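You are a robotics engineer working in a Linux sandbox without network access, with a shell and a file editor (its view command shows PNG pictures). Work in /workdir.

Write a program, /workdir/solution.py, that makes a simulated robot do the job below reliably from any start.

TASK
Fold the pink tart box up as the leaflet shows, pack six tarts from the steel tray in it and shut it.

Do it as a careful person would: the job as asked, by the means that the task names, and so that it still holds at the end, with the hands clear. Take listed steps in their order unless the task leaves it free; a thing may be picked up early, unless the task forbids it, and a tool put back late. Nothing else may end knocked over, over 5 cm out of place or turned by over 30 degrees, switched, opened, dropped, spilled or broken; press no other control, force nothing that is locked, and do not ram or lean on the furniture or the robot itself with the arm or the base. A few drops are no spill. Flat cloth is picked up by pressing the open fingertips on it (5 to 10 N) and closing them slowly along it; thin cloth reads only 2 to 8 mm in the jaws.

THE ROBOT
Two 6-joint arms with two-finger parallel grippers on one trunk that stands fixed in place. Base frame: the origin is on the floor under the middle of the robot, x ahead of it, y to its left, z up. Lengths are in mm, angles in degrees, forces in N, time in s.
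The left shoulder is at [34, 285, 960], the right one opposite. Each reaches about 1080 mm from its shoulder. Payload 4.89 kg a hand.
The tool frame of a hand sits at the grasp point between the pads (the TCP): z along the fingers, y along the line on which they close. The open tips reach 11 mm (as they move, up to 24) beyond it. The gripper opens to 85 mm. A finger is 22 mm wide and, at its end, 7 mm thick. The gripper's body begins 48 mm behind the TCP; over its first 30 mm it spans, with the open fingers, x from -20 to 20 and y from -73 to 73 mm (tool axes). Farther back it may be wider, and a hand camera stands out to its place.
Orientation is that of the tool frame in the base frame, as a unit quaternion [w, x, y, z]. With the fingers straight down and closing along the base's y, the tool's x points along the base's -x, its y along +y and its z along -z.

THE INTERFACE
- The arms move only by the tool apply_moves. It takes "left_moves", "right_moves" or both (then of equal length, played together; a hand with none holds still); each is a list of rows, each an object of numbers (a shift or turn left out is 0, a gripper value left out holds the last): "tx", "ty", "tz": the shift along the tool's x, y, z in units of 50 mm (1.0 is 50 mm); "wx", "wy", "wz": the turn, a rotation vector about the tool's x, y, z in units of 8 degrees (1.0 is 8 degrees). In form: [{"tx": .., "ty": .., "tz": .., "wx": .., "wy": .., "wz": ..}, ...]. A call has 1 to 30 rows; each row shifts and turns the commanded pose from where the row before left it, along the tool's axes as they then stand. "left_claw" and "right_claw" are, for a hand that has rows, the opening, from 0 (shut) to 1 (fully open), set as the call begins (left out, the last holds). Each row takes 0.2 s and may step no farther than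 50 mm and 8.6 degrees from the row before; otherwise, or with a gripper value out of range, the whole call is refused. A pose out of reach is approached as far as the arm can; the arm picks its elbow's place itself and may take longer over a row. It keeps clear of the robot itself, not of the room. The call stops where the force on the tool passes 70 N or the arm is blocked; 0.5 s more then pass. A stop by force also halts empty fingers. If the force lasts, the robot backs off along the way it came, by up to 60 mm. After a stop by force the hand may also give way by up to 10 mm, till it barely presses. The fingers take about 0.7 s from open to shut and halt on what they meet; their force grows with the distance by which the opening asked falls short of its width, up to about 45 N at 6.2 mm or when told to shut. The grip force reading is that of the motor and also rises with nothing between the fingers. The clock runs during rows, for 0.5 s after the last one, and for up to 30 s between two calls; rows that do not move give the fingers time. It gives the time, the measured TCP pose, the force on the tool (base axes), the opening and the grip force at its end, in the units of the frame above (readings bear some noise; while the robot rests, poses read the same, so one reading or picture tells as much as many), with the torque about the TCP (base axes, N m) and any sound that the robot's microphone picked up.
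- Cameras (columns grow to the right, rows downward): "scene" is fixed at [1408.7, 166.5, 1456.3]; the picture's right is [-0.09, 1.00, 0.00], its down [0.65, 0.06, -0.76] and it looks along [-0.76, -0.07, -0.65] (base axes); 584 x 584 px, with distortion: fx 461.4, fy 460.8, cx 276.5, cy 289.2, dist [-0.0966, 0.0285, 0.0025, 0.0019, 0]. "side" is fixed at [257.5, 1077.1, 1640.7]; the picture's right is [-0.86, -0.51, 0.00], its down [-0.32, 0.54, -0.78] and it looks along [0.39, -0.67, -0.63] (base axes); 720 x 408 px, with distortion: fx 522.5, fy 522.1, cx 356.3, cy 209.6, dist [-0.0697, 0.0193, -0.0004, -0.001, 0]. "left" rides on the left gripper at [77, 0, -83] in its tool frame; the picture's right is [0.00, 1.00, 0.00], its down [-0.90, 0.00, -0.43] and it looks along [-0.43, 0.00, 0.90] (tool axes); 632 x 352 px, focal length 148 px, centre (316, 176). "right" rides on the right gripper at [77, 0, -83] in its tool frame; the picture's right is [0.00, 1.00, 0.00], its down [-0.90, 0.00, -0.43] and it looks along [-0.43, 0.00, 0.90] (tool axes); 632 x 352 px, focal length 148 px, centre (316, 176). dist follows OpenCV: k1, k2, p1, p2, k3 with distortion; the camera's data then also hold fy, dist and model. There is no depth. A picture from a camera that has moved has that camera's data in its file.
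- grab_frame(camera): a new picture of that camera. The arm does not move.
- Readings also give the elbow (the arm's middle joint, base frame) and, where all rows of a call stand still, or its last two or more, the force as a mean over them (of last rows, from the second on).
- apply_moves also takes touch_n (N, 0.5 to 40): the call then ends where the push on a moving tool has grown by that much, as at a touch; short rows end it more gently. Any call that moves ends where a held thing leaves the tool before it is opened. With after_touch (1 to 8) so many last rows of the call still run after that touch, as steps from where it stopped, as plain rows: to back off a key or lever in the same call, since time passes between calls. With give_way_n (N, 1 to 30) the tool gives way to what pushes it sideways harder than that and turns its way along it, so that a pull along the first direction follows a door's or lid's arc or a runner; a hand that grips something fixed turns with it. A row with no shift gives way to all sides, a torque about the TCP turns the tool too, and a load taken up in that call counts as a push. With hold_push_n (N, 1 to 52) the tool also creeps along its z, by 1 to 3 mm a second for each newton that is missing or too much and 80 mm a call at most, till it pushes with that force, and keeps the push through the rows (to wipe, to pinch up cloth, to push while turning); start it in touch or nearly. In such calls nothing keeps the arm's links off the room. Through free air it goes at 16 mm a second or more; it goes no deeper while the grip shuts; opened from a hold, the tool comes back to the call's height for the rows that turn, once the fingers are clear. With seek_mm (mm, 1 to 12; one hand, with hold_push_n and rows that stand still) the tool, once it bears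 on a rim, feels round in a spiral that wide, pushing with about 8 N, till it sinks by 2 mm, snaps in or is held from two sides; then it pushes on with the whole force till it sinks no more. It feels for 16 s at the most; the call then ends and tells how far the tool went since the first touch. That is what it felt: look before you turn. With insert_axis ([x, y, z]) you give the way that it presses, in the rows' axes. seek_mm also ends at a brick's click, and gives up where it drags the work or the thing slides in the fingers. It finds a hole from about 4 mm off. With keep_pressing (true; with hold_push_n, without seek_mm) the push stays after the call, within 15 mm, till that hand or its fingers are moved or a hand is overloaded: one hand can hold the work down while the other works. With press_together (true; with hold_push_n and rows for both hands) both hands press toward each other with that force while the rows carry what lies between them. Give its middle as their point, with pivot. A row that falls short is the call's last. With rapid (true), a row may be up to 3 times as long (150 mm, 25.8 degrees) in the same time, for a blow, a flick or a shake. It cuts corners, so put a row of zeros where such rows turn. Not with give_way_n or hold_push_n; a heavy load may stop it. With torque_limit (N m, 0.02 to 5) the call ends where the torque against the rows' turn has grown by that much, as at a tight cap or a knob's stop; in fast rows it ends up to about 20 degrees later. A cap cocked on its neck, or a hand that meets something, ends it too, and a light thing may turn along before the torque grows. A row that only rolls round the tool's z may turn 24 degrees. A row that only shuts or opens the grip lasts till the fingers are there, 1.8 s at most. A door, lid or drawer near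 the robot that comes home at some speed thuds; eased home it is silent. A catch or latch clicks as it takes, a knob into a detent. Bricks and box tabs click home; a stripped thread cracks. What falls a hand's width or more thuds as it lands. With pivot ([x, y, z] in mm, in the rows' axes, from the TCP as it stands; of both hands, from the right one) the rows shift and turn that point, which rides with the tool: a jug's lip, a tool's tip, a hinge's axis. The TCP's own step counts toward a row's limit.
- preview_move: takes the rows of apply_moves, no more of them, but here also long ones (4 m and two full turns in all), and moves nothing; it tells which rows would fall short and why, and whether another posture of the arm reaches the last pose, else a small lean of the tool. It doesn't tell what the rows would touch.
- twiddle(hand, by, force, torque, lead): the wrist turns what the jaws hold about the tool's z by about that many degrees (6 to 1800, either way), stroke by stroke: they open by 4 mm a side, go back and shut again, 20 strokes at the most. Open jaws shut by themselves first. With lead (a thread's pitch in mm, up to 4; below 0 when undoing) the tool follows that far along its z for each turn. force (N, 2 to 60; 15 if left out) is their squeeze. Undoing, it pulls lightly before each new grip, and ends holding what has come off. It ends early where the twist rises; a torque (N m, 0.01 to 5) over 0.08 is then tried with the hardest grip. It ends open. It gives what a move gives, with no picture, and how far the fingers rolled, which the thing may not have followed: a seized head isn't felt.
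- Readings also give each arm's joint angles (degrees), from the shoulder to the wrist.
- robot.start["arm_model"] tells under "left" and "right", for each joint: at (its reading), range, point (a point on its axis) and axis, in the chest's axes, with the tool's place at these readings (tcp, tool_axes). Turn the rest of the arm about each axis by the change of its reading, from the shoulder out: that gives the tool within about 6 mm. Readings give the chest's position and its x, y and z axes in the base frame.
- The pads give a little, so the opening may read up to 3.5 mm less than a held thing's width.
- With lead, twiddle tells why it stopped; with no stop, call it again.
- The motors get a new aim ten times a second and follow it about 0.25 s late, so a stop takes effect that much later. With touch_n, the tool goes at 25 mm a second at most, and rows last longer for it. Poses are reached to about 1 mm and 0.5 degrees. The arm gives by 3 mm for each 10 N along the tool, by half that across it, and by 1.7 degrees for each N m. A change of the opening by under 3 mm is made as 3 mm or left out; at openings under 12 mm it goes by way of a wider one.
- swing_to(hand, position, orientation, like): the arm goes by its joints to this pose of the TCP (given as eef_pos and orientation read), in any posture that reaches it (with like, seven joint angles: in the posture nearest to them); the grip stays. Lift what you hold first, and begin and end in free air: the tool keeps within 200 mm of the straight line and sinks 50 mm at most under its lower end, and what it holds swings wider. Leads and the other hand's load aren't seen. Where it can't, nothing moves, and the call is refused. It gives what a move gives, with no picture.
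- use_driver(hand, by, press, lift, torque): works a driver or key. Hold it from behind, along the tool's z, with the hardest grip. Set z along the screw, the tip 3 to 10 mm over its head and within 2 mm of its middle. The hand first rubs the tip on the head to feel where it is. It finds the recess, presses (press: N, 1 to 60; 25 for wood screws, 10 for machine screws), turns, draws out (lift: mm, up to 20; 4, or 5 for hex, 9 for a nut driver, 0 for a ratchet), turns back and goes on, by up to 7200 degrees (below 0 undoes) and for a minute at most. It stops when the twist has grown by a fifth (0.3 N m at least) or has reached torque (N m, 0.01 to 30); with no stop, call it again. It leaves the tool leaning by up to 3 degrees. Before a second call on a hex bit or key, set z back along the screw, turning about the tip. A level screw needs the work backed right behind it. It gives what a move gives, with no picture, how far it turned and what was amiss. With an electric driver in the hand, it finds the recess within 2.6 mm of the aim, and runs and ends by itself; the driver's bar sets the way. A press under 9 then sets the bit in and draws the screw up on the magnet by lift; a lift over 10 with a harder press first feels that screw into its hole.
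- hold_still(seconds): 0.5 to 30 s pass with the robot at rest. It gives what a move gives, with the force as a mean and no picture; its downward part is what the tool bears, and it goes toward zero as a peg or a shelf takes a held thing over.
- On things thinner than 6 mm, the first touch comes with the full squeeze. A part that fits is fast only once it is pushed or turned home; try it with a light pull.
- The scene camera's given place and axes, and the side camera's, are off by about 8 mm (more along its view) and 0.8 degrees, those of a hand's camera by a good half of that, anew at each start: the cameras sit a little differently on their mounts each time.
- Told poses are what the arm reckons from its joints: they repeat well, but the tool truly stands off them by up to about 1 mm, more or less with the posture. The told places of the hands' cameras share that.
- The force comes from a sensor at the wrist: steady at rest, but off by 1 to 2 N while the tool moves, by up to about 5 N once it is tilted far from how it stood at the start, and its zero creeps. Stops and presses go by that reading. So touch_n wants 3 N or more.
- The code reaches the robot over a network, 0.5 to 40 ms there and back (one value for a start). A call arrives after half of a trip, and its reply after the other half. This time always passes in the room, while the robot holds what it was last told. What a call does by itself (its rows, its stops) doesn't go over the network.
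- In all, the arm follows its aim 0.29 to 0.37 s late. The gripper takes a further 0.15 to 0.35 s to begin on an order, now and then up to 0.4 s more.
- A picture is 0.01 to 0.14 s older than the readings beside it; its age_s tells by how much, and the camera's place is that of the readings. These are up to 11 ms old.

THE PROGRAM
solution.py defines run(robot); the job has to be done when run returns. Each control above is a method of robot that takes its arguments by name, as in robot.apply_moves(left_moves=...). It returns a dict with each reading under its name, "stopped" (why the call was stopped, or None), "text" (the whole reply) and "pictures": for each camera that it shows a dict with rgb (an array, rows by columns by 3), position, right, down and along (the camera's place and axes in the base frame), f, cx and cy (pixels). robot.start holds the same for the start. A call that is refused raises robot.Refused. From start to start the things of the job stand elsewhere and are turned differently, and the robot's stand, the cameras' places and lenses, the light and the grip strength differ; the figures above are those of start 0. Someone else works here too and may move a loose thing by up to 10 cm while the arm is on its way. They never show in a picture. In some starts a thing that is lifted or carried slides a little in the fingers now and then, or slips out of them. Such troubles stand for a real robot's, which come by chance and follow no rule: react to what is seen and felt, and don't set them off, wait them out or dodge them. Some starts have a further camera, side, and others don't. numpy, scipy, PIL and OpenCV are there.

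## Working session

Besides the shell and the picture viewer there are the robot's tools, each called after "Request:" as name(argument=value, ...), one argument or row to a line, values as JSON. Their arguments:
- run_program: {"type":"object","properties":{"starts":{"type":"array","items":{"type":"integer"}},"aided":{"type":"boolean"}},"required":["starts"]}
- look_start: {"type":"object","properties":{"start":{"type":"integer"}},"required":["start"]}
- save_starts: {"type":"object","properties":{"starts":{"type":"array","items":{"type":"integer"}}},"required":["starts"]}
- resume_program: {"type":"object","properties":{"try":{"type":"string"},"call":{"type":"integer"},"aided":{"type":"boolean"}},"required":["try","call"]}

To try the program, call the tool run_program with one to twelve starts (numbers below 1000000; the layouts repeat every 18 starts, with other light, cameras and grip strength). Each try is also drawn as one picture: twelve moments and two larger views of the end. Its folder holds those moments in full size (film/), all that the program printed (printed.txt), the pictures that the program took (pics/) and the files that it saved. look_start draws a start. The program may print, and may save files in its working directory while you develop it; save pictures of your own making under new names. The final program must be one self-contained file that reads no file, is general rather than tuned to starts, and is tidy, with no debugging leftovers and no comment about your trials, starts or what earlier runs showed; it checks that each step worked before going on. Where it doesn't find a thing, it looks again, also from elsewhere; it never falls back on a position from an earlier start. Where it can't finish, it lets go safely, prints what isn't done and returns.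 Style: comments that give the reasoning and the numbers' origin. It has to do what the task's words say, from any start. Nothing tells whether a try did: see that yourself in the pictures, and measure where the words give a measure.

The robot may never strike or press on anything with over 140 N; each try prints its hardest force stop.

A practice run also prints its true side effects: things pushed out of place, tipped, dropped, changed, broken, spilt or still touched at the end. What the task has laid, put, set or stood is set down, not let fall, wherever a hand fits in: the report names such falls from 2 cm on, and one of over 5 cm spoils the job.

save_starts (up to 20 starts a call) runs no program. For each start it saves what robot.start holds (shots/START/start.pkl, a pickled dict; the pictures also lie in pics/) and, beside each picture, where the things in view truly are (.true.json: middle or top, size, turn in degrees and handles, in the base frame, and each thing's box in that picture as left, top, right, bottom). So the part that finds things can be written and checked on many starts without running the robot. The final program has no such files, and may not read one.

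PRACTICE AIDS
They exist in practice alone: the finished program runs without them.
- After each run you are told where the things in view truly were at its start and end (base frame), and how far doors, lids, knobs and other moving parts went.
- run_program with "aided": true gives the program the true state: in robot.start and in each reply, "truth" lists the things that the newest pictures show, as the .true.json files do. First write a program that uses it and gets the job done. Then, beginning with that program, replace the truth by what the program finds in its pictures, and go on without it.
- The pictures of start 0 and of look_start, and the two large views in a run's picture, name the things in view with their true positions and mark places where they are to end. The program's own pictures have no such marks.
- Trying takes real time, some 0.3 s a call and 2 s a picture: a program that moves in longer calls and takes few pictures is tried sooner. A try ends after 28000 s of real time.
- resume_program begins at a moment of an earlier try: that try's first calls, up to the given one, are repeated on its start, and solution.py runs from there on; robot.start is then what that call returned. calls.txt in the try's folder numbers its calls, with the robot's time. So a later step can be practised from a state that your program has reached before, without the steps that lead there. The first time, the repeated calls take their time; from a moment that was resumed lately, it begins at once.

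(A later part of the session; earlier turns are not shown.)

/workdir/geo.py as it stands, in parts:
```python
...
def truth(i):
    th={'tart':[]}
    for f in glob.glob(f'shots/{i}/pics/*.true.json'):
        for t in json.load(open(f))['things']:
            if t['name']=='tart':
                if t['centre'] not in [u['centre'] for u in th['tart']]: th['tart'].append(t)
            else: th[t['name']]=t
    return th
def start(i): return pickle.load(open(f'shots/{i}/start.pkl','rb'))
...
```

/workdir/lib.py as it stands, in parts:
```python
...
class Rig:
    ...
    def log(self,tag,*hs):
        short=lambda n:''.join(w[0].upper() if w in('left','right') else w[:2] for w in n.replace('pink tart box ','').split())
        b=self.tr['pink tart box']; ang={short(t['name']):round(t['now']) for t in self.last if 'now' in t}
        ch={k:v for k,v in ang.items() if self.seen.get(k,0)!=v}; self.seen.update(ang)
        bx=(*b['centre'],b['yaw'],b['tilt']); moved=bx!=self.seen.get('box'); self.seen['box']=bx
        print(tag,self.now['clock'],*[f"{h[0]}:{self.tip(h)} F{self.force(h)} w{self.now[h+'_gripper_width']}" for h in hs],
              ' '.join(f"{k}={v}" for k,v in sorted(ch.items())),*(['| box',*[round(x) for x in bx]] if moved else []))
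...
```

Request:
run_program(
  starts=[5,27],
  aided=true,
)

```text
start 5: the program ran to its end; ended at 50 s after 41 calls; force stops 0; side effects: none; picture: runs/038_start5/film.png
truly, at the start (base frame, mm): pink tart box middle [710.0, 94.0, 741.0], turned -4.0 degrees; tart middle [726.0, -172.0, 754.0], turned -43.0 degrees; pink tart box inside top [710.0, 96.0, 742.0], turned -4.0 degrees; tart middle [807.0, -250.0, 754.0], turned 26.0 degrees; tart middle [649.0, -254.0, 754.0], turned -66.0 degrees; tart middle [804.0, -170.0, 754.0], turned 3.0 degrees; tart middle [647.0, -174.0, 754.0], turned -89.0 degrees; tart middle [728.0, -252.0, 754.0], turned -20.0 degrees; pink tart box left back ear middle [590.0, 204.0, 741.0], turned to 0.0 degrees (shut 90.0, open 0.0); pink tart box left side middle [583.0, 103.0, 741.0], turned to 0.0 degrees (shut 90.0, open 0.0); pink tart box back wall middle [717.0, 196.0, 741.0], turned to -0.0 degrees (shut 90.0, open 0.0); pink tart box left lid wing middle [607.0, 305.0, 741.0], turned to 0.0 degrees (shut 90.0, open 0.0); pink tart box lid middle [724.0, 293.0, 741.0], turned to 0.0 degrees (shut 90.0, open 0.0); pink tart box left front ear middle [576.0, 1.0, 741.0], turned to -0.0 degrees (shut 90.0, open 0.0); pink tart box front wall middle [703.0, -8.0, 741.0], turned to -0.0 degrees (shut 90.0, open 0.0); pink tart box lid flap middle [730.0, 386.0, 741.0], turned to 0.0 degrees (shut 90.0, open 0.0)
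truly, at the end (base frame, mm): pink tart box middle [710.0, 94.0, 741.0], turned -4.0 degrees; tart middle [726.0, -172.0, 754.0], turned -43.0 degrees; pink tart box inside top [710.0, 96.0, 742.0], turned -4.0 degrees; tart middle [807.0, -250.0, 754.0], turned 26.0 degrees; tart middle [649.0, -254.0, 754.0], turned -66.0 degrees; tart middle [804.0, -170.0, 754.0], turned 3.0 degrees; tart middle [647.0, -174.0, 754.0], turned -89.0 degrees; tart middle [728.0, -252.0, 754.0], turned -20.0 degrees; steel tray middle [727.0, -212.0, 746.0], turned -89.0 degrees; pink tart box inner wall middle [699.0, -65.0, 741.0], turned to -0.0 degrees (shut 90.0, open 0.0); pink tart box wall top middle [701.0, -37.0, 741.0], turned to -0.0 degrees (shut 90.0, open 0.0); pink tart box front wall middle [703.0, -8.0, 741.0], turned to -0.0 degrees (shut 90.0, open 0.0); pink tart box left front ear middle [576.0, 1.0, 741.0], turned to -0.0 degrees (shut 90.0, open 0.0); pink tart box right front ear middle [830.0, -16.0, 741.0], turned to -0.0 degrees (shut 90.0, open 0.0); pink tart box left side middle [583.0, 103.0, 741.0], turned to 0.0 degrees (shut 90.0, open 0.0); pink tart box lid flap middle [730.0, 386.0, 741.0], turned to 0.0 degrees (shut 90.0, open 0.0)
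truly, parts that move: pink tart box left back ear turns from 90 (shut) to 0 (open) degrees: 0 at the start, 0 to 0 on the way, 0 at the end; pink tart box left side turns from 90 (shut) to 0 (open) degrees: 0 at the start, 0 to 0 on the way, 0 at the end; pink tart box back wall turns from 90 (shut) to 0 (open) degrees: -0 at the start, -0 to -0 on the way, -0 at the end; pink tart box left lid wing turns from 90 (shut) to 0 (open) degrees: 0 at the start, 0 to 0 on the way, 0 at the end; pink tart box lid turns from 90 (shut) to 0 (open) degrees: 0 at the start, 0 to 0 on the way, 0 at the end; pink tart box left front ear turns from 90 (shut) to 0 (open) degrees: -0 at the start, -0 to -0 on the way, -0 at the end; pink tart box front wall turns from 90 (shut) to 0 (open) degrees: -0 at the start, -0 to -0 on the way, -0 at the end; pink tart box lid flap turns from 90 (shut) to 0 (open) degrees: 0 at the start, 0 to 0 on the way, 0 at the end

start 27: the program ran to its end; ended at 49 s after 41 calls; force stops 0; side effects: none; picture: runs/038_start27/film.png
truly, at the start (base frame, mm): pink tart box middle [780.0, 136.0, 741.0], turned -10.0 degrees; tart middle [772.0, -214.0, 754.0], turned 85.0 degrees; pink tart box inside top [780.0, 138.0, 742.0], turned -10.0 degrees; tart middle [750.0, -138.0, 754.0], turned 131.0 degrees; tart middle [673.0, -160.0, 754.0], turned 108.0 degrees; tart middle [795.0, -290.0, 754.0], turned 39.0 degrees; tart middle [696.0, -236.0, 754.0], turned 62.0 degrees; tart middle [718.0, -312.0, 754.0], turned 16.0 degrees; pink tart box left side middle [654.0, 158.0, 741.0], turned to 0.0 degrees (shut 90.0, open 0.0); pink tart box left back ear middle [672.0, 258.0, 741.0], turned to 0.0 degrees (shut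 90.0, open 0.0); pink tart box left front ear middle [637.0, 58.0, 741.0], turned to -0.0 degrees (shut 90.0, open 0.0); pink tart box left lid wing middle [700.0, 356.0, 741.0], turned to 0.0 degrees (shut 90.0, open 0.0); pink tart box back wall middle [798.0, 237.0, 741.0], turned to -0.0 degrees (shut 90.0, open 0.0); steel tray middle [734.0, -225.0, 746.0], turned 16.0 degrees; pink tart box front wall middle [762.0, 36.0, 741.0], turned to -0.0 degrees (shut 90.0, open 0.0); pink tart box wall top middle [757.0, 7.0, 741.0], turned to -0.0 degrees (shut 90.0, open 0.0)
truly, at the end (base frame, mm): pink tart box middle [780.0, 136.0, 741.0], turned -10.0 degrees; tart middle [772.0, -214.0, 754.0], turned 85.0 degrees; pink tart box inside top [780.0, 138.0, 742.0], turned -10.0 degrees; tart middle [750.0, -138.0, 754.0], turned 131.0 degrees; tart middle [673.0, -160.0, 754.0], turned 108.0 degrees; tart middle [795.0, -290.0, 754.0], turned 39.0 degrees; tart middle [696.0, -236.0, 754.0], turned 62.0 degrees; tart middle [718.0, -312.0, 754.0], turned 16.0 degrees; pink tart box inner wall middle [752.0, -21.0, 741.0], turned to -0.0 degrees (shut 90.0, open 0.0); pink tart box wall top middle [757.0, 7.0, 741.0], turned to -0.0 degrees (shut 90.0, open 0.0); steel tray middle [734.0, -225.0, 746.0], turned 16.0 degrees; pink tart box front wall middle [762.0, 36.0, 741.0], turned to -0.0 degrees (shut 90.0, open 0.0); pink tart box left front ear middle [637.0, 58.0, 741.0], turned to -0.0 degrees (shut 90.0, open 0.0); pink tart box right front ear middle [887.0, 13.0, 741.0], turned to -0.0 degrees (shut 90.0, open 0.0); pink tart box left side middle [654.0, 158.0, 741.0], turned to 0.0 degrees (shut 90.0, open 0.0); pink tart box lid flap middle [831.0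, 424.0, 741.0], turned to 0.0 degrees (shut 90.0, open 0.0)
truly, parts that move: pink tart box left side turns from 90 (shut) to 0 (open) degrees: 0 at the start, 0 to 0 on the way, 0 at the end; pink tart box left back ear turns from 90 (shut) to 0 (open) degrees: 0 at the start, 0 to 0 on the way, 0 at the end; pink tart box left front ear turns from 90 (shut) to 0 (open) degrees: -0 at the start, -0 to -0 on the way, -0 at the end; pink tart box left lid wing turns from 90 (shut) to 0 (open) degrees: 0 at the start, 0 to 0 on the way, 0 at the end; pink tart box back wall turns from 90 (shut) to 0 (open) degrees: -0 at the start, -0 to -0 on the way, -0 at the end; pink tart box front wall turns from 90 (shut) to 0 (open) degrees: -0 at the start, -0 to -0 on the way, -0 at the end; pink tart box wall top turns from 90 (shut) to 0 (open) degrees: -0 at the start, -0 to -0 on the way, -0 at the end; pink tart box inner wall turns from 90 (shut) to 0 (open) degrees: -0 at the start, -0 to -0 on the way, -0 at the end
!! short right 32.7 62.1
```

```bash
cd /workdir; ls runs/038_start5/pics | head -60 | tr '\n' ' '; cat runs/038_start5/pics/002_left.json; cat > mo.py <<'EOF'
import cv2,sys,glob,numpy as np
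fs=[f for a in sys.argv[3:] for f in sorted(glob.glob(a))]; n=int(sys.argv[1]); s=float(sys.argv[2])
ims=[]
for f in fs:
    im=cv2.imread(f); im=cv2.resize(im,(int(632*s),int(352*s)),interpolation=cv2.INTER_AREA if s<1 else cv2.INTER_CUBIC); cv2.putText(im,f.split('/')[-1][:-4],(5,16),0,.5,(0,255,0),1); ims.append(im)
ims+=[ims[0]*0]*(-len(ims)%n)
cv2.imwrite('v/a.png',np.vstack([np.hstack(ims[k:k+n]) for k in range(0,len(ims),n)]))
EOF
python3 mo.py 4 .6 'runs/038_start27/pics/0[0-9][1-9]_*t.png' 'runs/038_start27/pics/0[1-9]0_*t.png'
```

```text
000_left.json 000_left.png 000_right.json 000_right.png 000_scene.json 000_scene.png 000_side.json 000_side.png 003_left.json 003_left.png 006_left.json 006_left.png 008_left.json 008_left.png 011_left.json 011_left.png 013_left.json 013_left.png 015_left.json 015_left.png 018_left.json 018_left.png 020_left.json 020_left.png 022_left.json 022_left.png 025_left.json 025_left.png 027_left.json 027_left.png 029_left.json 029_left.png 032_right.json 032_right.png 034_right.json 034_right.png 036_right.json 036_right.png 039_right.json 039_right.png 041_right.json 041_right.png 044_right.json 044_right.png 046_right.json 046_right.png 048_right.json 048_right.png cat: runs/038_start5/pics/002_left.json: No such file or directory
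```

View /workdir/v/a.png

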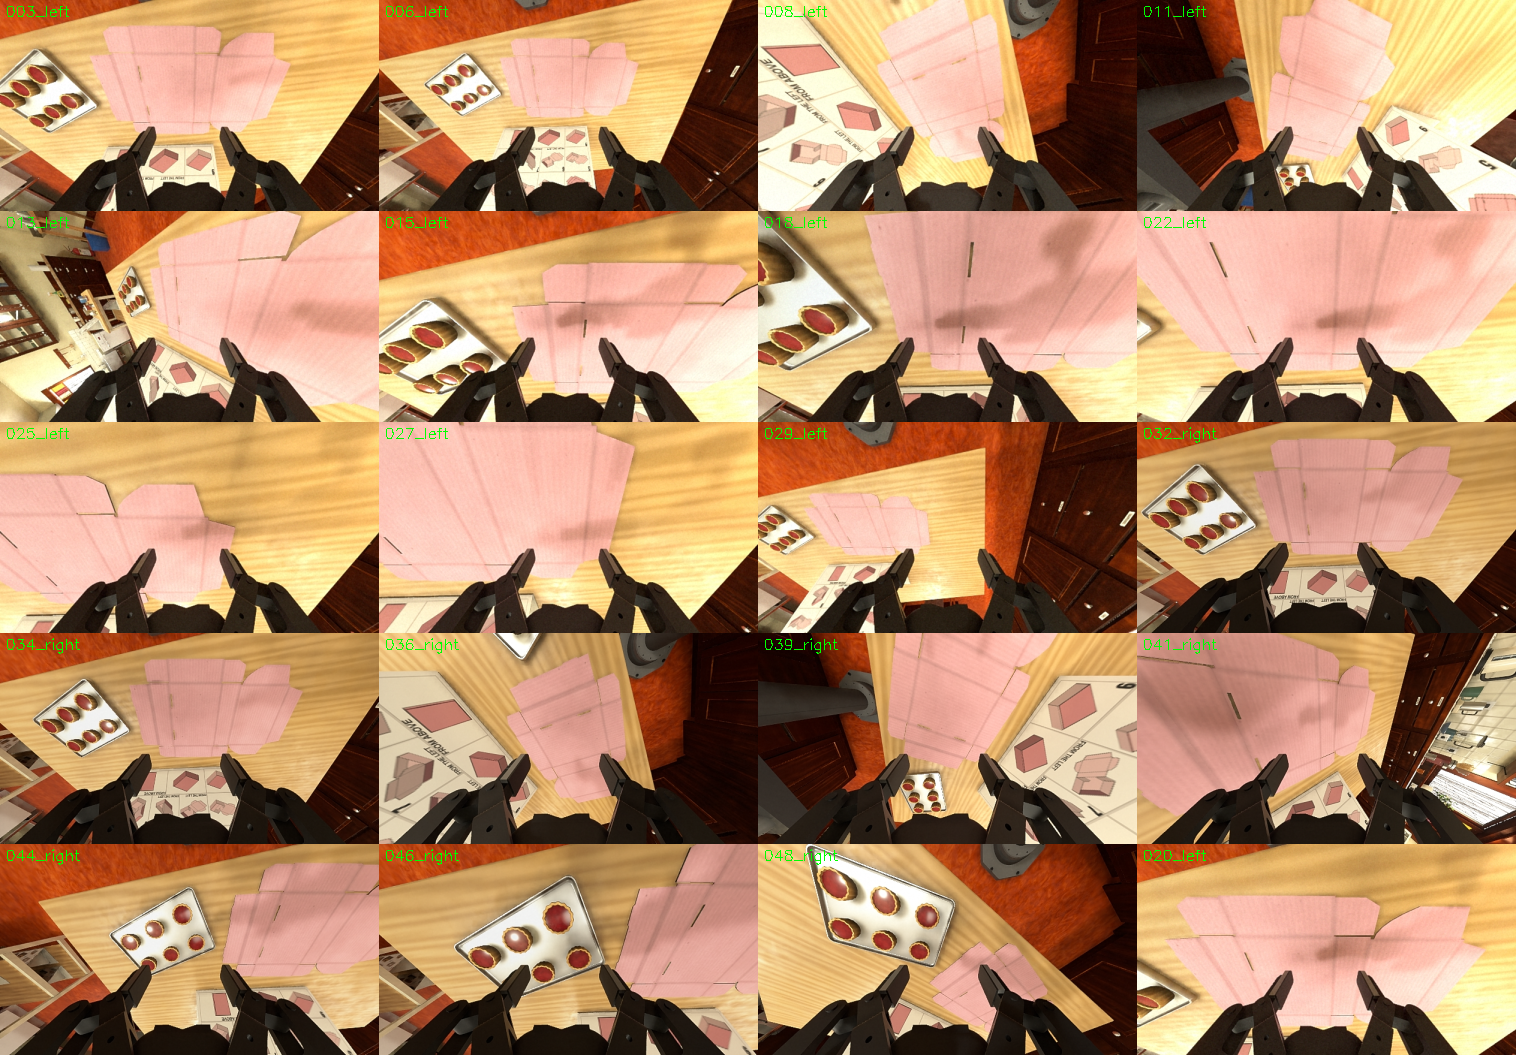

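```bash
cd /workdir; cat runs/038_start5/pics/003_left.json; mkdir -p src; cat > src/a_geom.py <<'EOF'
import copy

import cv2
import numpy as np
from scipy.optimize import least_squares
from scipy.spatial.transform import Rotation

HANDS = ('left', 'right')
DOWN = np.diag([-1., 1., -1.])      # tool axes with the fingers down, closing along y


class Trouble(Exception):
    """A step that could not be made to work."""


def sind(angle):
    return np.sin(np.radians(angle))


def cosd(angle):
    return np.cos(np.radians(angle))


def rot(axis, angle):
    """Rotation by degrees about 'x', 'y', 'z' or a unit vector."""
    axis = np.eye(3)['xyz'.index(axis)] if isinstance(axis, str) else np.asarray(axis, float)
    return Rotation.from_rotvec(np.radians(angle) * axis).as_matrix()


def unit(vectors):
    return vectors / np.maximum(np.linalg.norm(vectors, axis=-1, keepdims=True), 1e-9)


# ---------------------------------------------------------------------------------- the box
# Box frame: origin under the middle of the base, +y towards the lid, +x away from the robot.
# The sizes are those of the flat blank, measured in pictures of it.

CARD = 2.0                          # thickness
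SIDE_X, SIDE = 101.0, 53.0          # crease and height of a side
EAR_Y = 72.8                        # creases of the ears
WALL_Y, WALL = 75.6, 52.6           # creases and height of the front and the back wall
TOP, INNER = 5.6, 52.2              # the front wall's top strip and its inner wall
LID_X, LID = 97.0, 142.5            # half width and depth of the lid
WING, FLAP = 45.5, 45.3
LID_Y = WALL_Y + WALL
FLAP_Y = LID_Y + LID
FRONT_Y = -WALL_Y + TOP / 2         # middle of the finished, double front wall
NEAR_FAR = (('near', -1), ('far', 1))


def blank_panels():
    """name -> (parent, point on the crease, direction from it to the free edge, outline)."""
    def strip(x, y0, y1):
        return [(-x, y0), (x, y0), (x, y1), (-x, y1)]

    top_y = -LID_Y - TOP
    panels = {
        'base': (None, None, None, strip(SIDE_X, -WALL_Y, WALL_Y)),
        'front wall': ('base', (0, -WALL_Y), (0, -1), strip(SIDE_X, -WALL_Y, -LID_Y)),
        'wall top': ('front wall', (0, -LID_Y), (0, -1), strip(SIDE_X, -LID_Y, top_y)),
        'inner wall': ('wall top', (0, top_y), (0, -1), strip(96, top_y, top_y - INNER)),
        'back wall': ('base', (0, WALL_Y), (0, 1), strip(SIDE_X, WALL_Y, LID_Y)),
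        'lid': ('back wall', (0, LID_Y), (0, 1), strip(LID_X, LID_Y, FLAP_Y)),
        'flap': ('lid', (0, FLAP_Y), (0, 1),
                 [(-94, FLAP_Y), (94, FLAP_Y), (82, FLAP_Y + FLAP), (-82, FLAP_Y + FLAP)])}
    edge, tip = SIDE_X + SIDE, LID_X + WING
    side = [(SIDE_X, -EAR_Y), (edge, -EAR_Y), (edge, EAR_Y), (SIDE_X, EAR_Y)]
    ear = [(103, EAR_Y), (152.5, EAR_Y), (152.5, 113), (144, 133), (103, 133)]
    wing = [(LID_X, 134), (115, 147), (129, 163), (tip, 185), (tip, 249), (LID_X, 267)]
    for name, sx in NEAR_FAR:
        panels[f'{name} side'] = ('base', (sx * SIDE_X, 0), (sx, 0), np.multiply(side, (sx, 1)))
        panels[f'{name} wing'] = ('lid', (sx * LID_X, 0), (sx, 0), np.multiply(wing, (sx, 1)))
        for end, sy in (('front', -1), ('back', 1)):
            panels[f'{name} {end} ear'] = (f'{name} side', (0, sy * EAR_Y), (0, sy),
                                           np.multiply(ear, (sx, sy)))
    return {name: (*rest, np.array(outline, float)) for name, (*rest, outline) in panels.items()}


def rim_points(spacing=5):
    """Points along the panels' outlines: the panel's number, the point, its edge's direction."""
    rows = []
    for number, (*_, outline) in enumerate(PANELS.values()):
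        for a, b in zip(outline, np.roll(outline, -1, 0)):
            count = int(np.linalg.norm(b - a) / spacing)
            rows += [(number, *(a + (b - a) * k / count), CARD / 2, *unit(b - a), 0)
                     for k in range(1, count)]
    rows = np.array(rows)
    return rows[:, 0].astype(int), rows[:, 1:4], rows[:, 4:]


PANELS = blank_panels()
RIM_PANEL, RIM_POINT, RIM_ALONG = rim_points()


class Box:
    """Where the box is (origin, yaw) and how far each crease is folded."""

    def __init__(self, origin, yaw):
        self.origin, self.yaw = np.array(origin, float), float(yaw)
        self.angles = dict.fromkeys(list(PANELS)[1:], 0.)

    @property
    def axes(self):
        return rot('z', self.yaw)

    def to_base(self, points):
        return self.origin + np.asarray(points, float) @ self.axes.T

    def from_base(self, points):
        return (np.asarray(points, float) - self.origin) @ self.axes

    def folded(self, angles):
        other = copy.deepcopy(self)
        other.angles.update(angles)
        return other

    def frames(self):
        """Turn and shift of each panel, from the flat blank to the base frame."""
        frames = {}
        for name, (parent, crease, out, _) in PANELS.items():
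            if parent is None:
                frames[name] = self.axes, self.origin
                continue
            turn, shift = frames[parent]
            fold, pivot = rot([out[1], -out[0], 0], self.angles[name]), np.r_[crease, CARD / 2]
            frames[name] = turn @ fold, shift + turn @ (pivot - fold @ pivot)
        return tuple(np.array(part) for part in zip(*frames.values()))

    def place(self, panels, points):
        """Points of the flat blank, each on its panel, in the base frame."""
        turns, shifts = self.frames()
        return np.einsum('nij,nj->ni', turns[panels], points) + shifts[panels]

    def faces(self):
        """The corners of both faces of each panel in the base frame."""
        return [np.array([[x, y, z] for z in (0, CARD) for x, y in outline]) @ turn.T + shift
                for turn, shift, (*_, outline) in zip(*self.frames(), PANELS.values())]
EOF
cat > src/b_vision.py <<'EOF'


# ---------------------------------------------------------------------------------- seeing

NEAREST = 15                        # mm; whatever is closer to the lens is left out


class View:
    """A picture of a hand's camera, and what each of its pixels shows."""

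    def __init__(self, hand, picture, mount):
        self.hand, self.f = hand, picture['f']
        self.middle = np.array([picture['cx'], picture['cy']]) - 0.5
        self.told = (np.array(picture['position'], float),
                     np.array([picture[axis] for axis in ('right', 'down', 'along')], float).T)
        self.remount(mount)
        self.rgb = cv2.GaussianBlur(picture['rgb'].astype(np.float32), (0, 0), 0.6) + 3
        red, green, blue = cv2.split(self.rgb)
        self.redness, self.blueness = np.log(red / green), np.log(blue / green)
        self.light = red
        # Colour ratios hold in light and shade. Pink card has as much blue as green (-0.07),
        # wood (-0.55) and carpet far less; robot and tray are not red at all. Glare can
        # bleach the card, so blown-out white counts as card.
        self.ground = (self.blueness < -0.28) & (red > 30)
        self.card = (self.blueness > -0.28) & (red > 45) & (self.redness < 0.8) & (
            (self.redness > 0.17) | (red > 245))
        self.kind = self.card.astype(np.float32) - self.ground

    def remount(self, mount):
        """Correct the told camera pose by a turn (degrees) and a shift in its own axes."""
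        place, axes = self.told
        self.place = place + axes @ mount[3:]
        self.axes = axes @ Rotation.from_rotvec(np.radians(mount[:3])).as_matrix()

    def project(self, points):
        """Pixels of points; far outside the picture for those behind the lens."""
        local = (points - self.place) @ self.axes
        pixels = self.middle + self.f * local[..., :2] / np.maximum(local[..., 2:], NEAREST)
        return np.where(local[..., 2:] > NEAREST, pixels, -999.)

    def on_level(self, pixels, z):
        """Where the rays of pixels meet the level z."""
        rays = np.c_[(np.asarray(pixels) - self.middle) / self.f, np.ones(len(pixels))] @ self.axes.T
        return self.place + rays * (z - self.place[2]) / np.minimum(rays[:, 2:], -1e-3)

    @staticmethod
    def sample(image, pixels):
        """The image at pixels (rows by columns by 2), 0 outside it."""
        return cv2.remap(image, pixels.astype(np.float32), None, cv2.INTER_LINEAR)

    def silhouette(self, box):
        """The pixels that the box covers."""
        mask = np.zeros(self.kind.shape, np.uint8)
        for corners in box.faces():
            local = (corners - self.place) @ self.axes
            ahead = local[:, 2] > NEAREST
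            cuts = [a + (b - a) * (NEAREST - a[2]) / (b[2] - a[2])
                    for a in local[ahead] for b in local[~ahead]]
            local = np.array([*local[ahead], *cuts])
            if len(local):
                pixels = self.middle + self.f * local[:, :2] / local[:, 2:]
                cv2.fillConvexPoly(mask, cv2.convexHull((pixels * 16).astype(np.int32)), 1, shift=4)
        return mask.astype(np.float32)

    def agreement(self, box):
        """Card pixels less ground pixels within the box's silhouette."""
        return float((self.silhouette(box) * self.kind).sum())


class Edges:
    """Points on the box's silhouette in one view, matched to card-to-ground steps in it."""

    def __init__(self, view, box, reach):
        self.view = view
        turns, _ = box.frames()
        points = box.place(RIM_PANEL, RIM_POINT)
        along = np.einsum('nij,nj->ni', turns[RIM_PANEL], RIM_ALONG)
        pixels = view.project(points)
        normals = unit((view.project(points + along) - pixels)[:, ::-1] * (1, -1))
        # Either face of the card may make the silhouette, on either side of the edge.
        to_face = view.project(points + turns[RIM_PANEL][:, :, 2] * CARD / 2) - pixels
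        index, normals = np.tile(np.arange(len(points)), 2), np.r_[normals, -normals]
        face = np.sign((to_face[index] * normals).sum(1))
        pixels = pixels[index] + face[:, None] * to_face[index]
        cover = view.sample(view.silhouette(box) + 1, self.ray(pixels, normals, [-2, 2, 4]))
        outer = (cover[:, 0] > 1.7) & (abs(cover[:, 1:] - 1) < 0.3).all(1)
        index, pixels, normals, face = index[outer], pixels[outer], normals[outer], face[outer]
        offset, found, visible = self.steps(pixels, normals, reach)
        self.missed = RIM_PANEL[index[visible & ~found]]
        self.panels = RIM_PANEL[index[found]]
        self.points = (RIM_POINT[index] + face[:, None] * [0, 0, CARD / 2])[found]
        self.normals = normals[found]
        self.targets = (pixels + normals * offset[:, None])[found]

    @staticmethod
    def ray(pixels, normals, offsets):
        return pixels[:, None] + normals[:, None] * np.asarray(offsets, float)[..., None]

    def steps(self, pixels, normals, reach):
        """Offset of the step along each normal; whether there is one; whether one could be seen."""
        if not len(pixels):
            return np.zeros(0), np.zeros(0, bool), np.zeros(0, bool)
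        view, offsets = self.view, np.arange(-reach, reach + 0.1, 0.5)
        kind = view.sample(view.kind, self.ray(pixels, normals, np.arange(-reach - 3, reach + 3.1, 0.5)))
        count = len(offsets)
        inside = sum(kind[:, k:k + count] for k in range(4)) / 4
        outside = sum(kind[:, k:k + count] for k in range(9, 13)) / 4
        step = inside - outside
        offset = offsets[np.argmax(step - 0.01 * abs(offsets), 1)]
        # Unmix each pixel across the step into the colours on its two sides: the card's share
        # adds up to the step's place, whatever the blur and the shadow along the edge.
        for _ in range(2):
            colours = view.sample(view.rgb, self.ray(pixels, normals, offset[:, None] + np.arange(-3, 3.1, 0.5)))
            ends = np.stack([colours[:, :2].mean(1), colours[:, -2:].mean(1)], 1)
            shares = np.maximum(colours[:, 2:-2] @ np.linalg.pinv(ends), 1e-6)
            offset = offset - 2.25 + 0.5 * (shares[..., 0] / shares.sum(2)).sum(1)
        visible = (abs(kind[:, [count // 2, count // 2 + 12]]) > 0.7).all(1)
        return offset, (step.max(1) > 1.6) & (abs(offset) < reach + 1), visible

    def errors(self, box):
        """Distance in pixels of the model's edge points from their steps."""
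        pixels = self.view.project(box.place(self.panels, self.points))
        return ((pixels - self.targets) * self.normals).sum(1)


def fit_box(box, views, creases=(), mounts=None, level=False, reaches=(8, 4, 2)):
    """Adjust the box's pose and the named creases to the silhouettes in the views.

    With level the table's height is adjusted too, with mounts the cameras' corrections, in place.
    Returns the box, the share of its visible silhouette that fits, and the edges.
    """
    hands = sorted({view.hand for view in views}) if mounts else []
    # Weak priors keep what the views don't show where it was: 5 mm, 2 and 5 degrees for
    # place, yaw and creases, and the stated 0.5 degrees and 5 mm for a camera's mount. The
    # last value is how far blur widens the card, in pixels.
    spread = np.r_[5, 5, 5 if level else 1e-3, 2, [5] * len(creases), [.5, .5, .5, 5, 5, 5] * len(hands), .2]
    values = np.r_[box.origin, box.yaw, [box.angles[name] for name in creases],
                   np.ravel([mounts[hand] for hand in hands]), 0]
    prior = values.copy()
    prior[4 + len(creases):] = 0

    def unpack(values):
        fitted = box.folded(zip(creases, values[4:]))
        fitted.origin, fitted.yaw = values[:3].copy(), values[3]
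        for hand, mount in zip(hands, values[4 + len(creases):-1].reshape(-1, 6)):
            mounts[hand] = mount.copy()
        for view in views if mounts else ():
            view.remount(mounts[view.hand])
        return fitted

    def errors(scaled):
        values = prior + scaled * spread
        fitted = unpack(values)
        return np.concatenate([(each.errors(fitted) + values[-1]) / 0.5 for each in edges] + [scaled])

    for reach in reaches:
        edges = [Edges(view, unpack(values), reach) for view in views]
        values = prior + spread * least_squares(errors, (values - prior) / spread, loss='soft_l1',
                                                diff_step=None, max_nfev=12).x
    fitted = unpack(values)
    edges = [Edges(view, fitted, 1.5) for view in views]
    found, missed = (sum(len(getattr(each, part)) for each in edges) for part in ('panels', 'missed'))
    return fitted, found / (found + missed + 10), edges


def search_box(box, views, xs, ys, yaws):
    """The pose, out of a grid round the box's own, that puts most of its edge points on card."""
    inner = np.array([PANELS[name][3].mean(0) for name in PANELS])[RIM_PANEL]
    points = np.c_[RIM_POINT[:, :2] + 8 * unit(inner - RIM_POINT[:, :2]), RIM_POINT[:, 2]]
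    points = box.from_base(box.place(RIM_PANEL, points))[::4]
    origins = box.origin + np.array([[x, y, 0] for x in xs for y in ys])
    scores = np.array([sum(view.sample(view.kind, view.project(
        origins[:, None] + points @ rot('z', box.yaw + yaw).T)).mean(1) for view in views) for yaw in yaws])
    turn, place = np.unravel_index(scores.argmax(), scores.shape)
    found = copy.deepcopy(box)
    found.origin, found.yaw = origins[place], box.yaw + yaws[turn]
    return found
EOF
cat > dv.py <<'EOF'
import json,glob,time,pickle,sys,os
for f in sorted(glob.glob('/workdir/src/[ab]*.py')): exec(compile(open(f).read(),f,'exec'))
np.set_printoptions(precision=2,suppress=True,linewidth=200)
def pic(f):
    d=json.load(open(f[:-4]+'.json')); d['rgb']=cv2.imread(f)[...,::-1].copy(); return d
def view(f,mount=None):
    h='left' if 'left' in f.split('/')[-1] else 'right'; v=View(h,pic(f),np.zeros(6) if mount is None else mount[h]); v.file=f; return v
def draw(v,box,edges=None,s=2):
    im=cv2.resize(np.clip(v.rgb[...,::-1],0,255).astype(np.uint8),None,fx=s,fy=s,interpolation=cv2.INTER_CUBIC)
    P=lambda p:tuple(np.round(((p+.5)*s-.5)*16).astype(int))
    if box is not None:
      for c in box.faces():
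        u=v.project(c[len(c)//2:])
        for a,b in zip(u,np.roll(u,-1,0)):
            if a[0]>-900 and b[0]>-900: cv2.line(im,P(a),P(b),(255,80,0),1,cv2.LINE_AA,4)
    if edges is not None:
        for t in edges.targets: cv2.circle(im,P(t),20,(0,200,0),-1,cv2.LINE_AA,4)
    return im
def sheet(ims,n,f='/workdir/v/a.png'):
    ims=ims+[ims[0]*0]*(-len(ims)%n); cv2.imwrite(f,np.vstack([np.hstack(ims[k:k+n]) for k in range(0,len(ims),n)]))
EOF
cat > t4.py <<'EOF'
from dv import *
import geo
for i in range(36):
    s=geo.start(i); b=geo.truth(i)['pink tart box']; t=time.time()
    vs=[View(h,s['pictures'][h],np.zeros(6)) for h in HANDS]
    box=search_box(Box([750,100,740],0),vs,np.arange(-250,251,16),np.arange(-350,351,16),np.arange(-60,61,6))
    t1=time.time()-t
    fb,q,e=fit_box(box,vs[:1],level=True)
    print(i,box.origin[:2]-b['centre'][:2],box.yaw-b['yaw'],'|',fb.origin-[*b['centre'][:2],740],round(fb.yaw-b['yaw'],1),round(q,2),len(e[0].panels),round(t1,1),round(time.time()-t-t1,1))
EOF
python3 t4.py
```

```text
{"position": [636.9, 159.2, 992.1], "right": [0.0721, 0.9974, -0.0006], "down": [0.9007, -0.0649, 0.4296], "along": [0.4285, -0.0315, -0.903], "f": 147.9, "cx": 316.0, "cy": 176.0, "age_s": 0.126}0 [13. -1.] 2.0 | [  6.32  -1.48 -10.23] -0.3 0.95 249 0.7 0.0
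1 [-1.  2.] 3.0 | [ 5.99  1.12 -4.73] 0.3 0.9 244 0.7 0.0
2 [10.  6.] 0.0 | [3.28 6.85 3.73] 0.4 0.96 274 0.6 0.0
3 [ 3. -4.] 0.0 | [-2.46 -6.87  3.33] -0.2 0.88 246 0.6 0.0
4 [9. 0.] 3.0 | [-0.18 -1.04  0.01] 0.6 0.91 254 0.7 0.0
5 [-2. -8.] -2.0 | [ 3.18  2.11 -3.33] 0.1 0.95 268 0.6 0.0
6 [-5.  1.] 2.0 | [-12.76  -6.63  -0.04] -1.0 0.95 267 0.7 0.0
7 [-2. 14.] -2.0 | [-5.69  2.92  2.41] -0.8 0.85 211 0.7 0.0
8 [-3.  7.] 1.0 | [ 4.31 -1.52 -8.06] 0.2 0.92 256 0.7 0.0
9 [ 8. 14.] -2.0 | [ 4.67  3.09 -4.1 ] -0.2 0.89 236 0.7 0.0
10 [ 2. -2.] -1.0 | [-2.05 -4.58 -0.44] 0.5 0.93 236 0.7 0.0
11 [  6. -11.] 4.0 | [ 3.83 -3.48 -5.56] 0.7 0.96 262 0.6 0.0
12 [-2. -1.] 3.0 | [-6.15  6.77 -0.3 ] 0.8 0.92 244 0.7 0.0
13 [ 1. 14.] 0.0 | [-2.95  1.3   7.33] 0.7 0.94 258 0.7 0.0
14 [8. 8.] 0.0 | [6.51 5.45 5.95] 0.3 0.88 239 0.7 0.0
15 [ 0. -7.] -1.0 | [-5.99 -0.38  3.57] -0.3 0.85 239 0.7 0.0
16 [11.  8.] 0.0 | [2.67 2.65 1.  ] -0.5 0.86 242 0.7 0.0
17 [5. 2.] 1.0 | [-1.56 -3.96 -8.73] -0.4 0.9 254 0.6 0.0
18 [-3. -1.] 2.0 | [ 3.1  -0.44 -1.75] 0.1 0.92 257 0.7 0.0
19 [-1.  2.] -3.0 | [ 0.86 -0.11 -8.35] 0.2 0.9 246 0.7 0.0
20 [-6.  5.] 0.0 | [ 0.09 -0.49 -2.42] -0.4 0.86 243 0.7 0.0
21 [ 3. -4.] 0.0 | [-1.94  4.88 -3.89] -0.0 0.87 223 0.7 0.0
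22 [ 9. 16.] -3.0 | [ 7.77 -3.18 -2.55] -0.1 0.92 258 0.7 0.0
23 [-2.  8.] -2.0 | [-0.09  3.    0.62] -0.4 0.87 235 0.8 0.0
24 [-5. 18.] 3.0 | [ 1.93  3.4  -4.67] 0.8 0.89 241 0.8 0.0
25 [-2. -2.] -2.0 | [ 3.36  2.89 -4.18] -0.2 0.84 197 0.7 0.0
26 [-3.  7.] 1.0 | [-6.95 -1.76  7.88] -0.5 0.94 249 0.7 0.0
27 [ 8. -2.] -2.0 | [ 3.92 -1.63  0.33] -0.5 0.88 236 0.7 0.0
28 [ 2. -2.] -1.0 | [-3.48 -0.34  8.06] 0.3 0.89 242 0.7 0.0
29 [6. 5.] -2.0 | [12.18 -2.08 -1.35] 0.1 0.92 259 0.7 0.0
30 [-2. -1.] 3.0 | [ 3.03 -0.67 -2.16] 0.6 0.91 252 0.7 0.0
31 [ 1. -2.] -1.0 | [  3.88  -2.99 -13.7 ] -0.5 0.95 261 0.8 0.0
32 [8. 7.] 0.0 | [-1.93 -9.22 -1.02] 0.5 0.89 244 0.8 0.0
33 [ 0. -7.] -1.0 | [ 4.24  5.6  -0.99] 0.0 0.88 236 0.7 0.0
34 [-5. -8.] 0.0 | [ 2.76  1.18 -9.69] 0.2 0.89 247 0.8 0.0
35 [5. 2.] 1.0 | [ 2.99  6.33 -0.05] 0.2 0.9 252 0.8 0.0
```

```bash
cd /workdir; cat > t5.py <<'EOF'
from dv import *
for d,tr in (('038_start5',([710,94,740],-4)),('038_start27',([780,136,740],-10))):
    fs=[f for f in sorted(glob.glob(f'runs/{d}/pics/*t.png')) if '000_' not in f]
    vs=[view(f) for f in fs]; m={h:np.zeros(6) for h in HANDS}; t=time.time()
    box,q,E=fit_box(Box(*tr),vs,mounts=m,level=True,reaches=(10,6,3,2,2))
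    print(d,box.origin,box.yaw,q,m,time.time()-t); print([ (len(e.panels),round(float(np.std(e.errors(box))),2)) for e in E])
    for sel in ([0,2,3],[0,1,2,3],[0,2,3,4],[0,2,3,12],[0,2,3,12,14,15]):
        m2={h:np.zeros(6) for h in HANDS}; w=[view(fs[k]) for k in sel]
        b2,q,_=fit_box(Box(*tr),w,mounts=m2,level=True,reaches=(10,6,3,2)); print(sel,b2.origin,round(b2.yaw,2),round(q,2),m2['left'],m2['right'])
    # per model edge residual in mm (outward positive)
    acc={}
    for e in E:
        er=e.errors(box); P=box.place(e.panels,e.points); 
        for k in range(len(er)):
            name=list(PANELS)[e.panels[k]]; o=PANELS[name][3]; p=e.points[k,:2]
            ds=[abs((b-a)[0]*(p-a)[1]-(b-a)[1]*(p-a)[0])/np.linalg.norm(b-a) for a,b in zip(o,np.roll(o,-1,0))]; j=int(np.argmin(ds)); a,b=o[j],o[(j+1)%len(o)]
            n=unit(np.array([(b-a)[1],-(b-a)[0]])); n*=np.sign(n@(p-o.mean(0)))
            g=(e.view.project(P[k]+box.axes@np.r_[n,0])-e.view.project(P[k]))@e.normals[k]
            if g>.5: acc.setdefault((name,tuple(a.round()),tuple(b.round())),[]).append((-er[k]/g,(p-a)@(b-a)/((b-a)@(b-a))))
    for k,v in acc.items():
        v=np.array(v)
        if len(v)>8: print(k[0],np.array(k[1]),np.array(k[2]),len(v),round(np.median(v[:,0]),2),np.polyval(np.polyfit(v[:,1],v[:,0],1),[0,1]))
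    if '5' in d: sheet([draw(E[k].view,box,E[k]) for k in (5,9)],1)
EOF
python3 t5.py
```

```text
038_start5 [709.93  93.46 740.36] -3.925230751720706 0.9477794045876037 {'left': array([ 0.27, -0.24,  0.01, -0.67,  0.8 , -1.51]), 'right': array([  0.03,   0.24,   0.21,  -3.26,   0.4 , -11.61])} 3.1575510501861572
[(264, 0.58), (277, 0.45), (239, 0.75), (237, 0.57), (177, 0.46), (126, 0.81), (88, 1.05), (185, 0.74), (120, 0.63), (137, 0.7), (105, 0.51), (259, 0.4), (266, 0.58), (278, 0.43), (214, 0.67), (169, 0.55), (220, 0.77), (222, 0.53), (119, 0.88), (182, 0.43)]
[0, 2, 3] [708.16  94.51 738.73] -5.09 0.96 [ 0.13 -0.93  0.96  3.67 -0.79 -1.69] [0. 0. 0. 0. 0. 0.]
[0, 1, 2, 3] [708.18  94.45 738.83] -5.04 0.97 [ 0.19 -0.92  0.91  3.66 -0.54 -1.16] [0. 0. 0. 0. 0. 0.]
[0, 2, 3, 4] [709.21  93.81 738.94] -4.05 0.96 [ 0.23 -0.42  0.09  0.69 -0.06 -1.76] [0. 0. 0. 0. 0. 0.]
[0, 2, 3, 12] [708.27  94.44 736.53] -4.97 0.96 [ 0.11 -0.87  0.86  3.34 -1.75  0.03] [  0.14  -0.45   1.01   1.04  -1.55 -11.1 ]
[0, 2, 3, 12, 14, 15] [709.92  93.36 735.19] -3.36 0.93 [ 0.07 -0.03 -0.5  -1.58 -2.34  0.74] [-0.14  0.36 -0.35 -3.55 -1.73 -9.4 ]
inner wall [  96. -186.] [ -96. -186.] 330 -0.63 [-0.23 -0.14]
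inner wall [ -96. -186.] [ -96. -134.] 112 1.52 [0.01 2.99]
near side [-154.  -73.] [-154.   73.] 414 0.21 [0.25 0.14]
near wing [-115.  147.] [-129.  163.] 13 3.02 [2.91 2.82]
near wing [-129.  163.] [-142.  185.] 28 1.52 [2.7 0.6]
near wing [-142.  185.] [-142.  249.] 88 0.38 [0.39 0.41]
near wing [-142.  249.] [-97. 267.] 50 -0.36 [-0.34 -0.36]
near back ear [-152.   73.] [-152.  113.] 100 0.05 [0.02 0.16]
near back ear [-152.  113.] [-144.  133.] 29 -0.87 [-0.44 -1.44]
near back ear [-144.  133.] [-103.  133.] 44 -0.94 [-0.74 -1.06]
flap [ 82. 316.] [-82. 316.] 146 0.68 [0.69 0.63]
flap [-82. 316.] [-94. 271.] 64 -0.22 [-0.34 -0.35]
near front ear [-152.  -73.] [-152. -113.] 91 0.05 [0.02 0.07]
near front ear [-152. -113.] [-144. -133.] 40 -0.67 [-0.06 -1.32]
near front ear [-144. -133.] [-103. -133.] 64 -0.29 [-0.4  -0.13]
inner wall [  96. -134.] [  96. -186.] 44 1.87 [3.02 0.24]
far front ear [ 152. -113.] [ 144. -133.] 9 -0.4 [ 0.24 -1.29]
far front ear [ 144. -133.] [ 103. -133.] 38 -0.53 [-0.28 -0.12]
far side [154. -73.] [154.  73.] 11 1.23 [0.14 1.43]
flap [ 94. 271.] [ 82. 316.] 25 -0.62 [-0.66 -0.64]
far wing [129. 163.] [142. 185.] 15 1.26 [3.02 0.33]
far wing [142. 185.] [142. 249.] 35 -0.01 [-0.03  0.09]
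far wing [142. 249.] [ 97. 267.] 35 -0.32 [-0.2  -0.28]
far back ear [144. 133.] [103. 133.] 30 -0.73 [-0.72 -1.09]
038_start27 [779.81 136.36 739.19] -10.086072988609157 0.9408187134502924 {'left': array([-0.08, -0.17, -0.2 ,  3.03, -5.21,  0.34]), 'right': array([-0.06,  0.46,  0.02,  2.93,  1.84, 10.93])} 2.992543935775757
[(269, 0.61), (276, 0.49), (247, 0.71), (243, 0.67), (182, 0.63), (165, 0.71), (116, 0.96), (223, 0.73), (132, 0.61), (140, 0.67), (112, 0.51), (266, 0.53), (273, 0.65), (277, 0.6), (239, 0.76), (173, 0.7), (180, 0.49), (201, 0.59), (118, 1.02), (190, 0.56)]
[0, 2, 3] [777.92 137.01 740.78] -11.39 0.95 [-0.31 -0.97  0.86  7.5  -5.91 -2.82] [0. 0. 0. 0. 0. 0.]
[0, 1, 2, 3] [777.89 137.01 740.9 ] -11.42 0.97 [-0.23 -0.99  0.9   7.57 -5.56 -2.34] [0. 0. 0. 0. 0. 0.]
[0, 2, 3, 4] [779.11 136.08 738.79] -10.14 0.95 [-0.21 -0.29 -0.15  3.35 -6.06 -1.06] [0. 0. 0. 0. 0. 0.]
[0, 2, 3, 12] [777.97 137.   742.16] -11.34 0.96 [-0.33 -0.95  0.81  7.37 -5.34 -4.29] [ 0.06 -0.39  0.97  6.53  3.    4.98]
[0, 2, 3, 12, 14, 15] [779.88 136.37 737.31] -9.55 0.96 [-0.3   0.14 -0.6   1.01 -7.28  0.38] [-0.08  0.39 -0.62  4.4   2.01 10.6 ]
inner wall [  96. -186.] [ -96. -186.] 370 -0.95 [-0.55 -0.64]
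inner wall [ -96. -186.] [ -96. -134.] 111 1.16 [-0.13  2.73]
near side [-154.  -73.] [-154.   73.] 386 0.01 [-0.05 -0.15]
near wing [-115.  147.] [-129.  163.] 15 3.2 [2.84 2.8 ]
near wing [-129.  163.] [-142.  185.] 33 1.74 [2.48 0.9 ]
near wing [-142.  185.] [-142.  249.] 90 0.13 [0.33 0.08]
near wing [-142.  249.] [-97. 267.] 56 -0.67 [-0.56 -0.7 ]
near back ear [-152.   73.] [-152.  113.] 99 -0.04 [-0.26 -0.04]
near back ear [-152.  113.] [-144.  133.] 28 -1.29 [-0.74 -1.88]
near back ear [-144.  133.] [-103.  133.] 53 -1.16 [-0.91 -1.41]
flap [ 82. 316.] [-82. 316.] 159 0.27 [0.07 0.53]
flap [-82. 316.] [-94. 271.] 68 -0.52 [-0.3  -0.74]
near front ear [-152.  -73.] [-152. -113.] 84 -0.1 [-0.25 -0.21]
near front ear [-152. -113.] [-144. -133.] 39 -0.85 [-0.38 -1.6 ]
near front ear [-144. -133.] [-103. -133.] 70 -0.53 [-0.64 -0.53]
inner wall [  96. -134.] [  96. -186.] 41 1.54 [ 2.99 -0.46]
far front ear [152. -73.] [ 152. -113.] 14 0.24 [-0.26  0.78]
far front ear [ 144. -133.] [ 103. -133.] 41 -0.51 [-0.43 -0.72]
far side [154. -73.] [154.  73.] 21 0.04 [-0.51  0.29]
flap [ 94. 271.] [ 82. 316.] 25 -0.93 [-1.22 -0.69]
far wing [129. 163.] [142. 185.] 24 1.06 [1.1  0.93]
far wing [142. 185.] [142. 249.] 27 -0.11 [ 0.03 -0.41]
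far wing [142. 249.] [ 97. 267.] 40 -1.07 [-1.17 -1.11]
far back ear [144. 133.] [103. 133.] 38 -0.89 [-0.9  -0.98]
far wing [115. 147.] [129. 163.] 12 1.71 [1.75 1.35]
```

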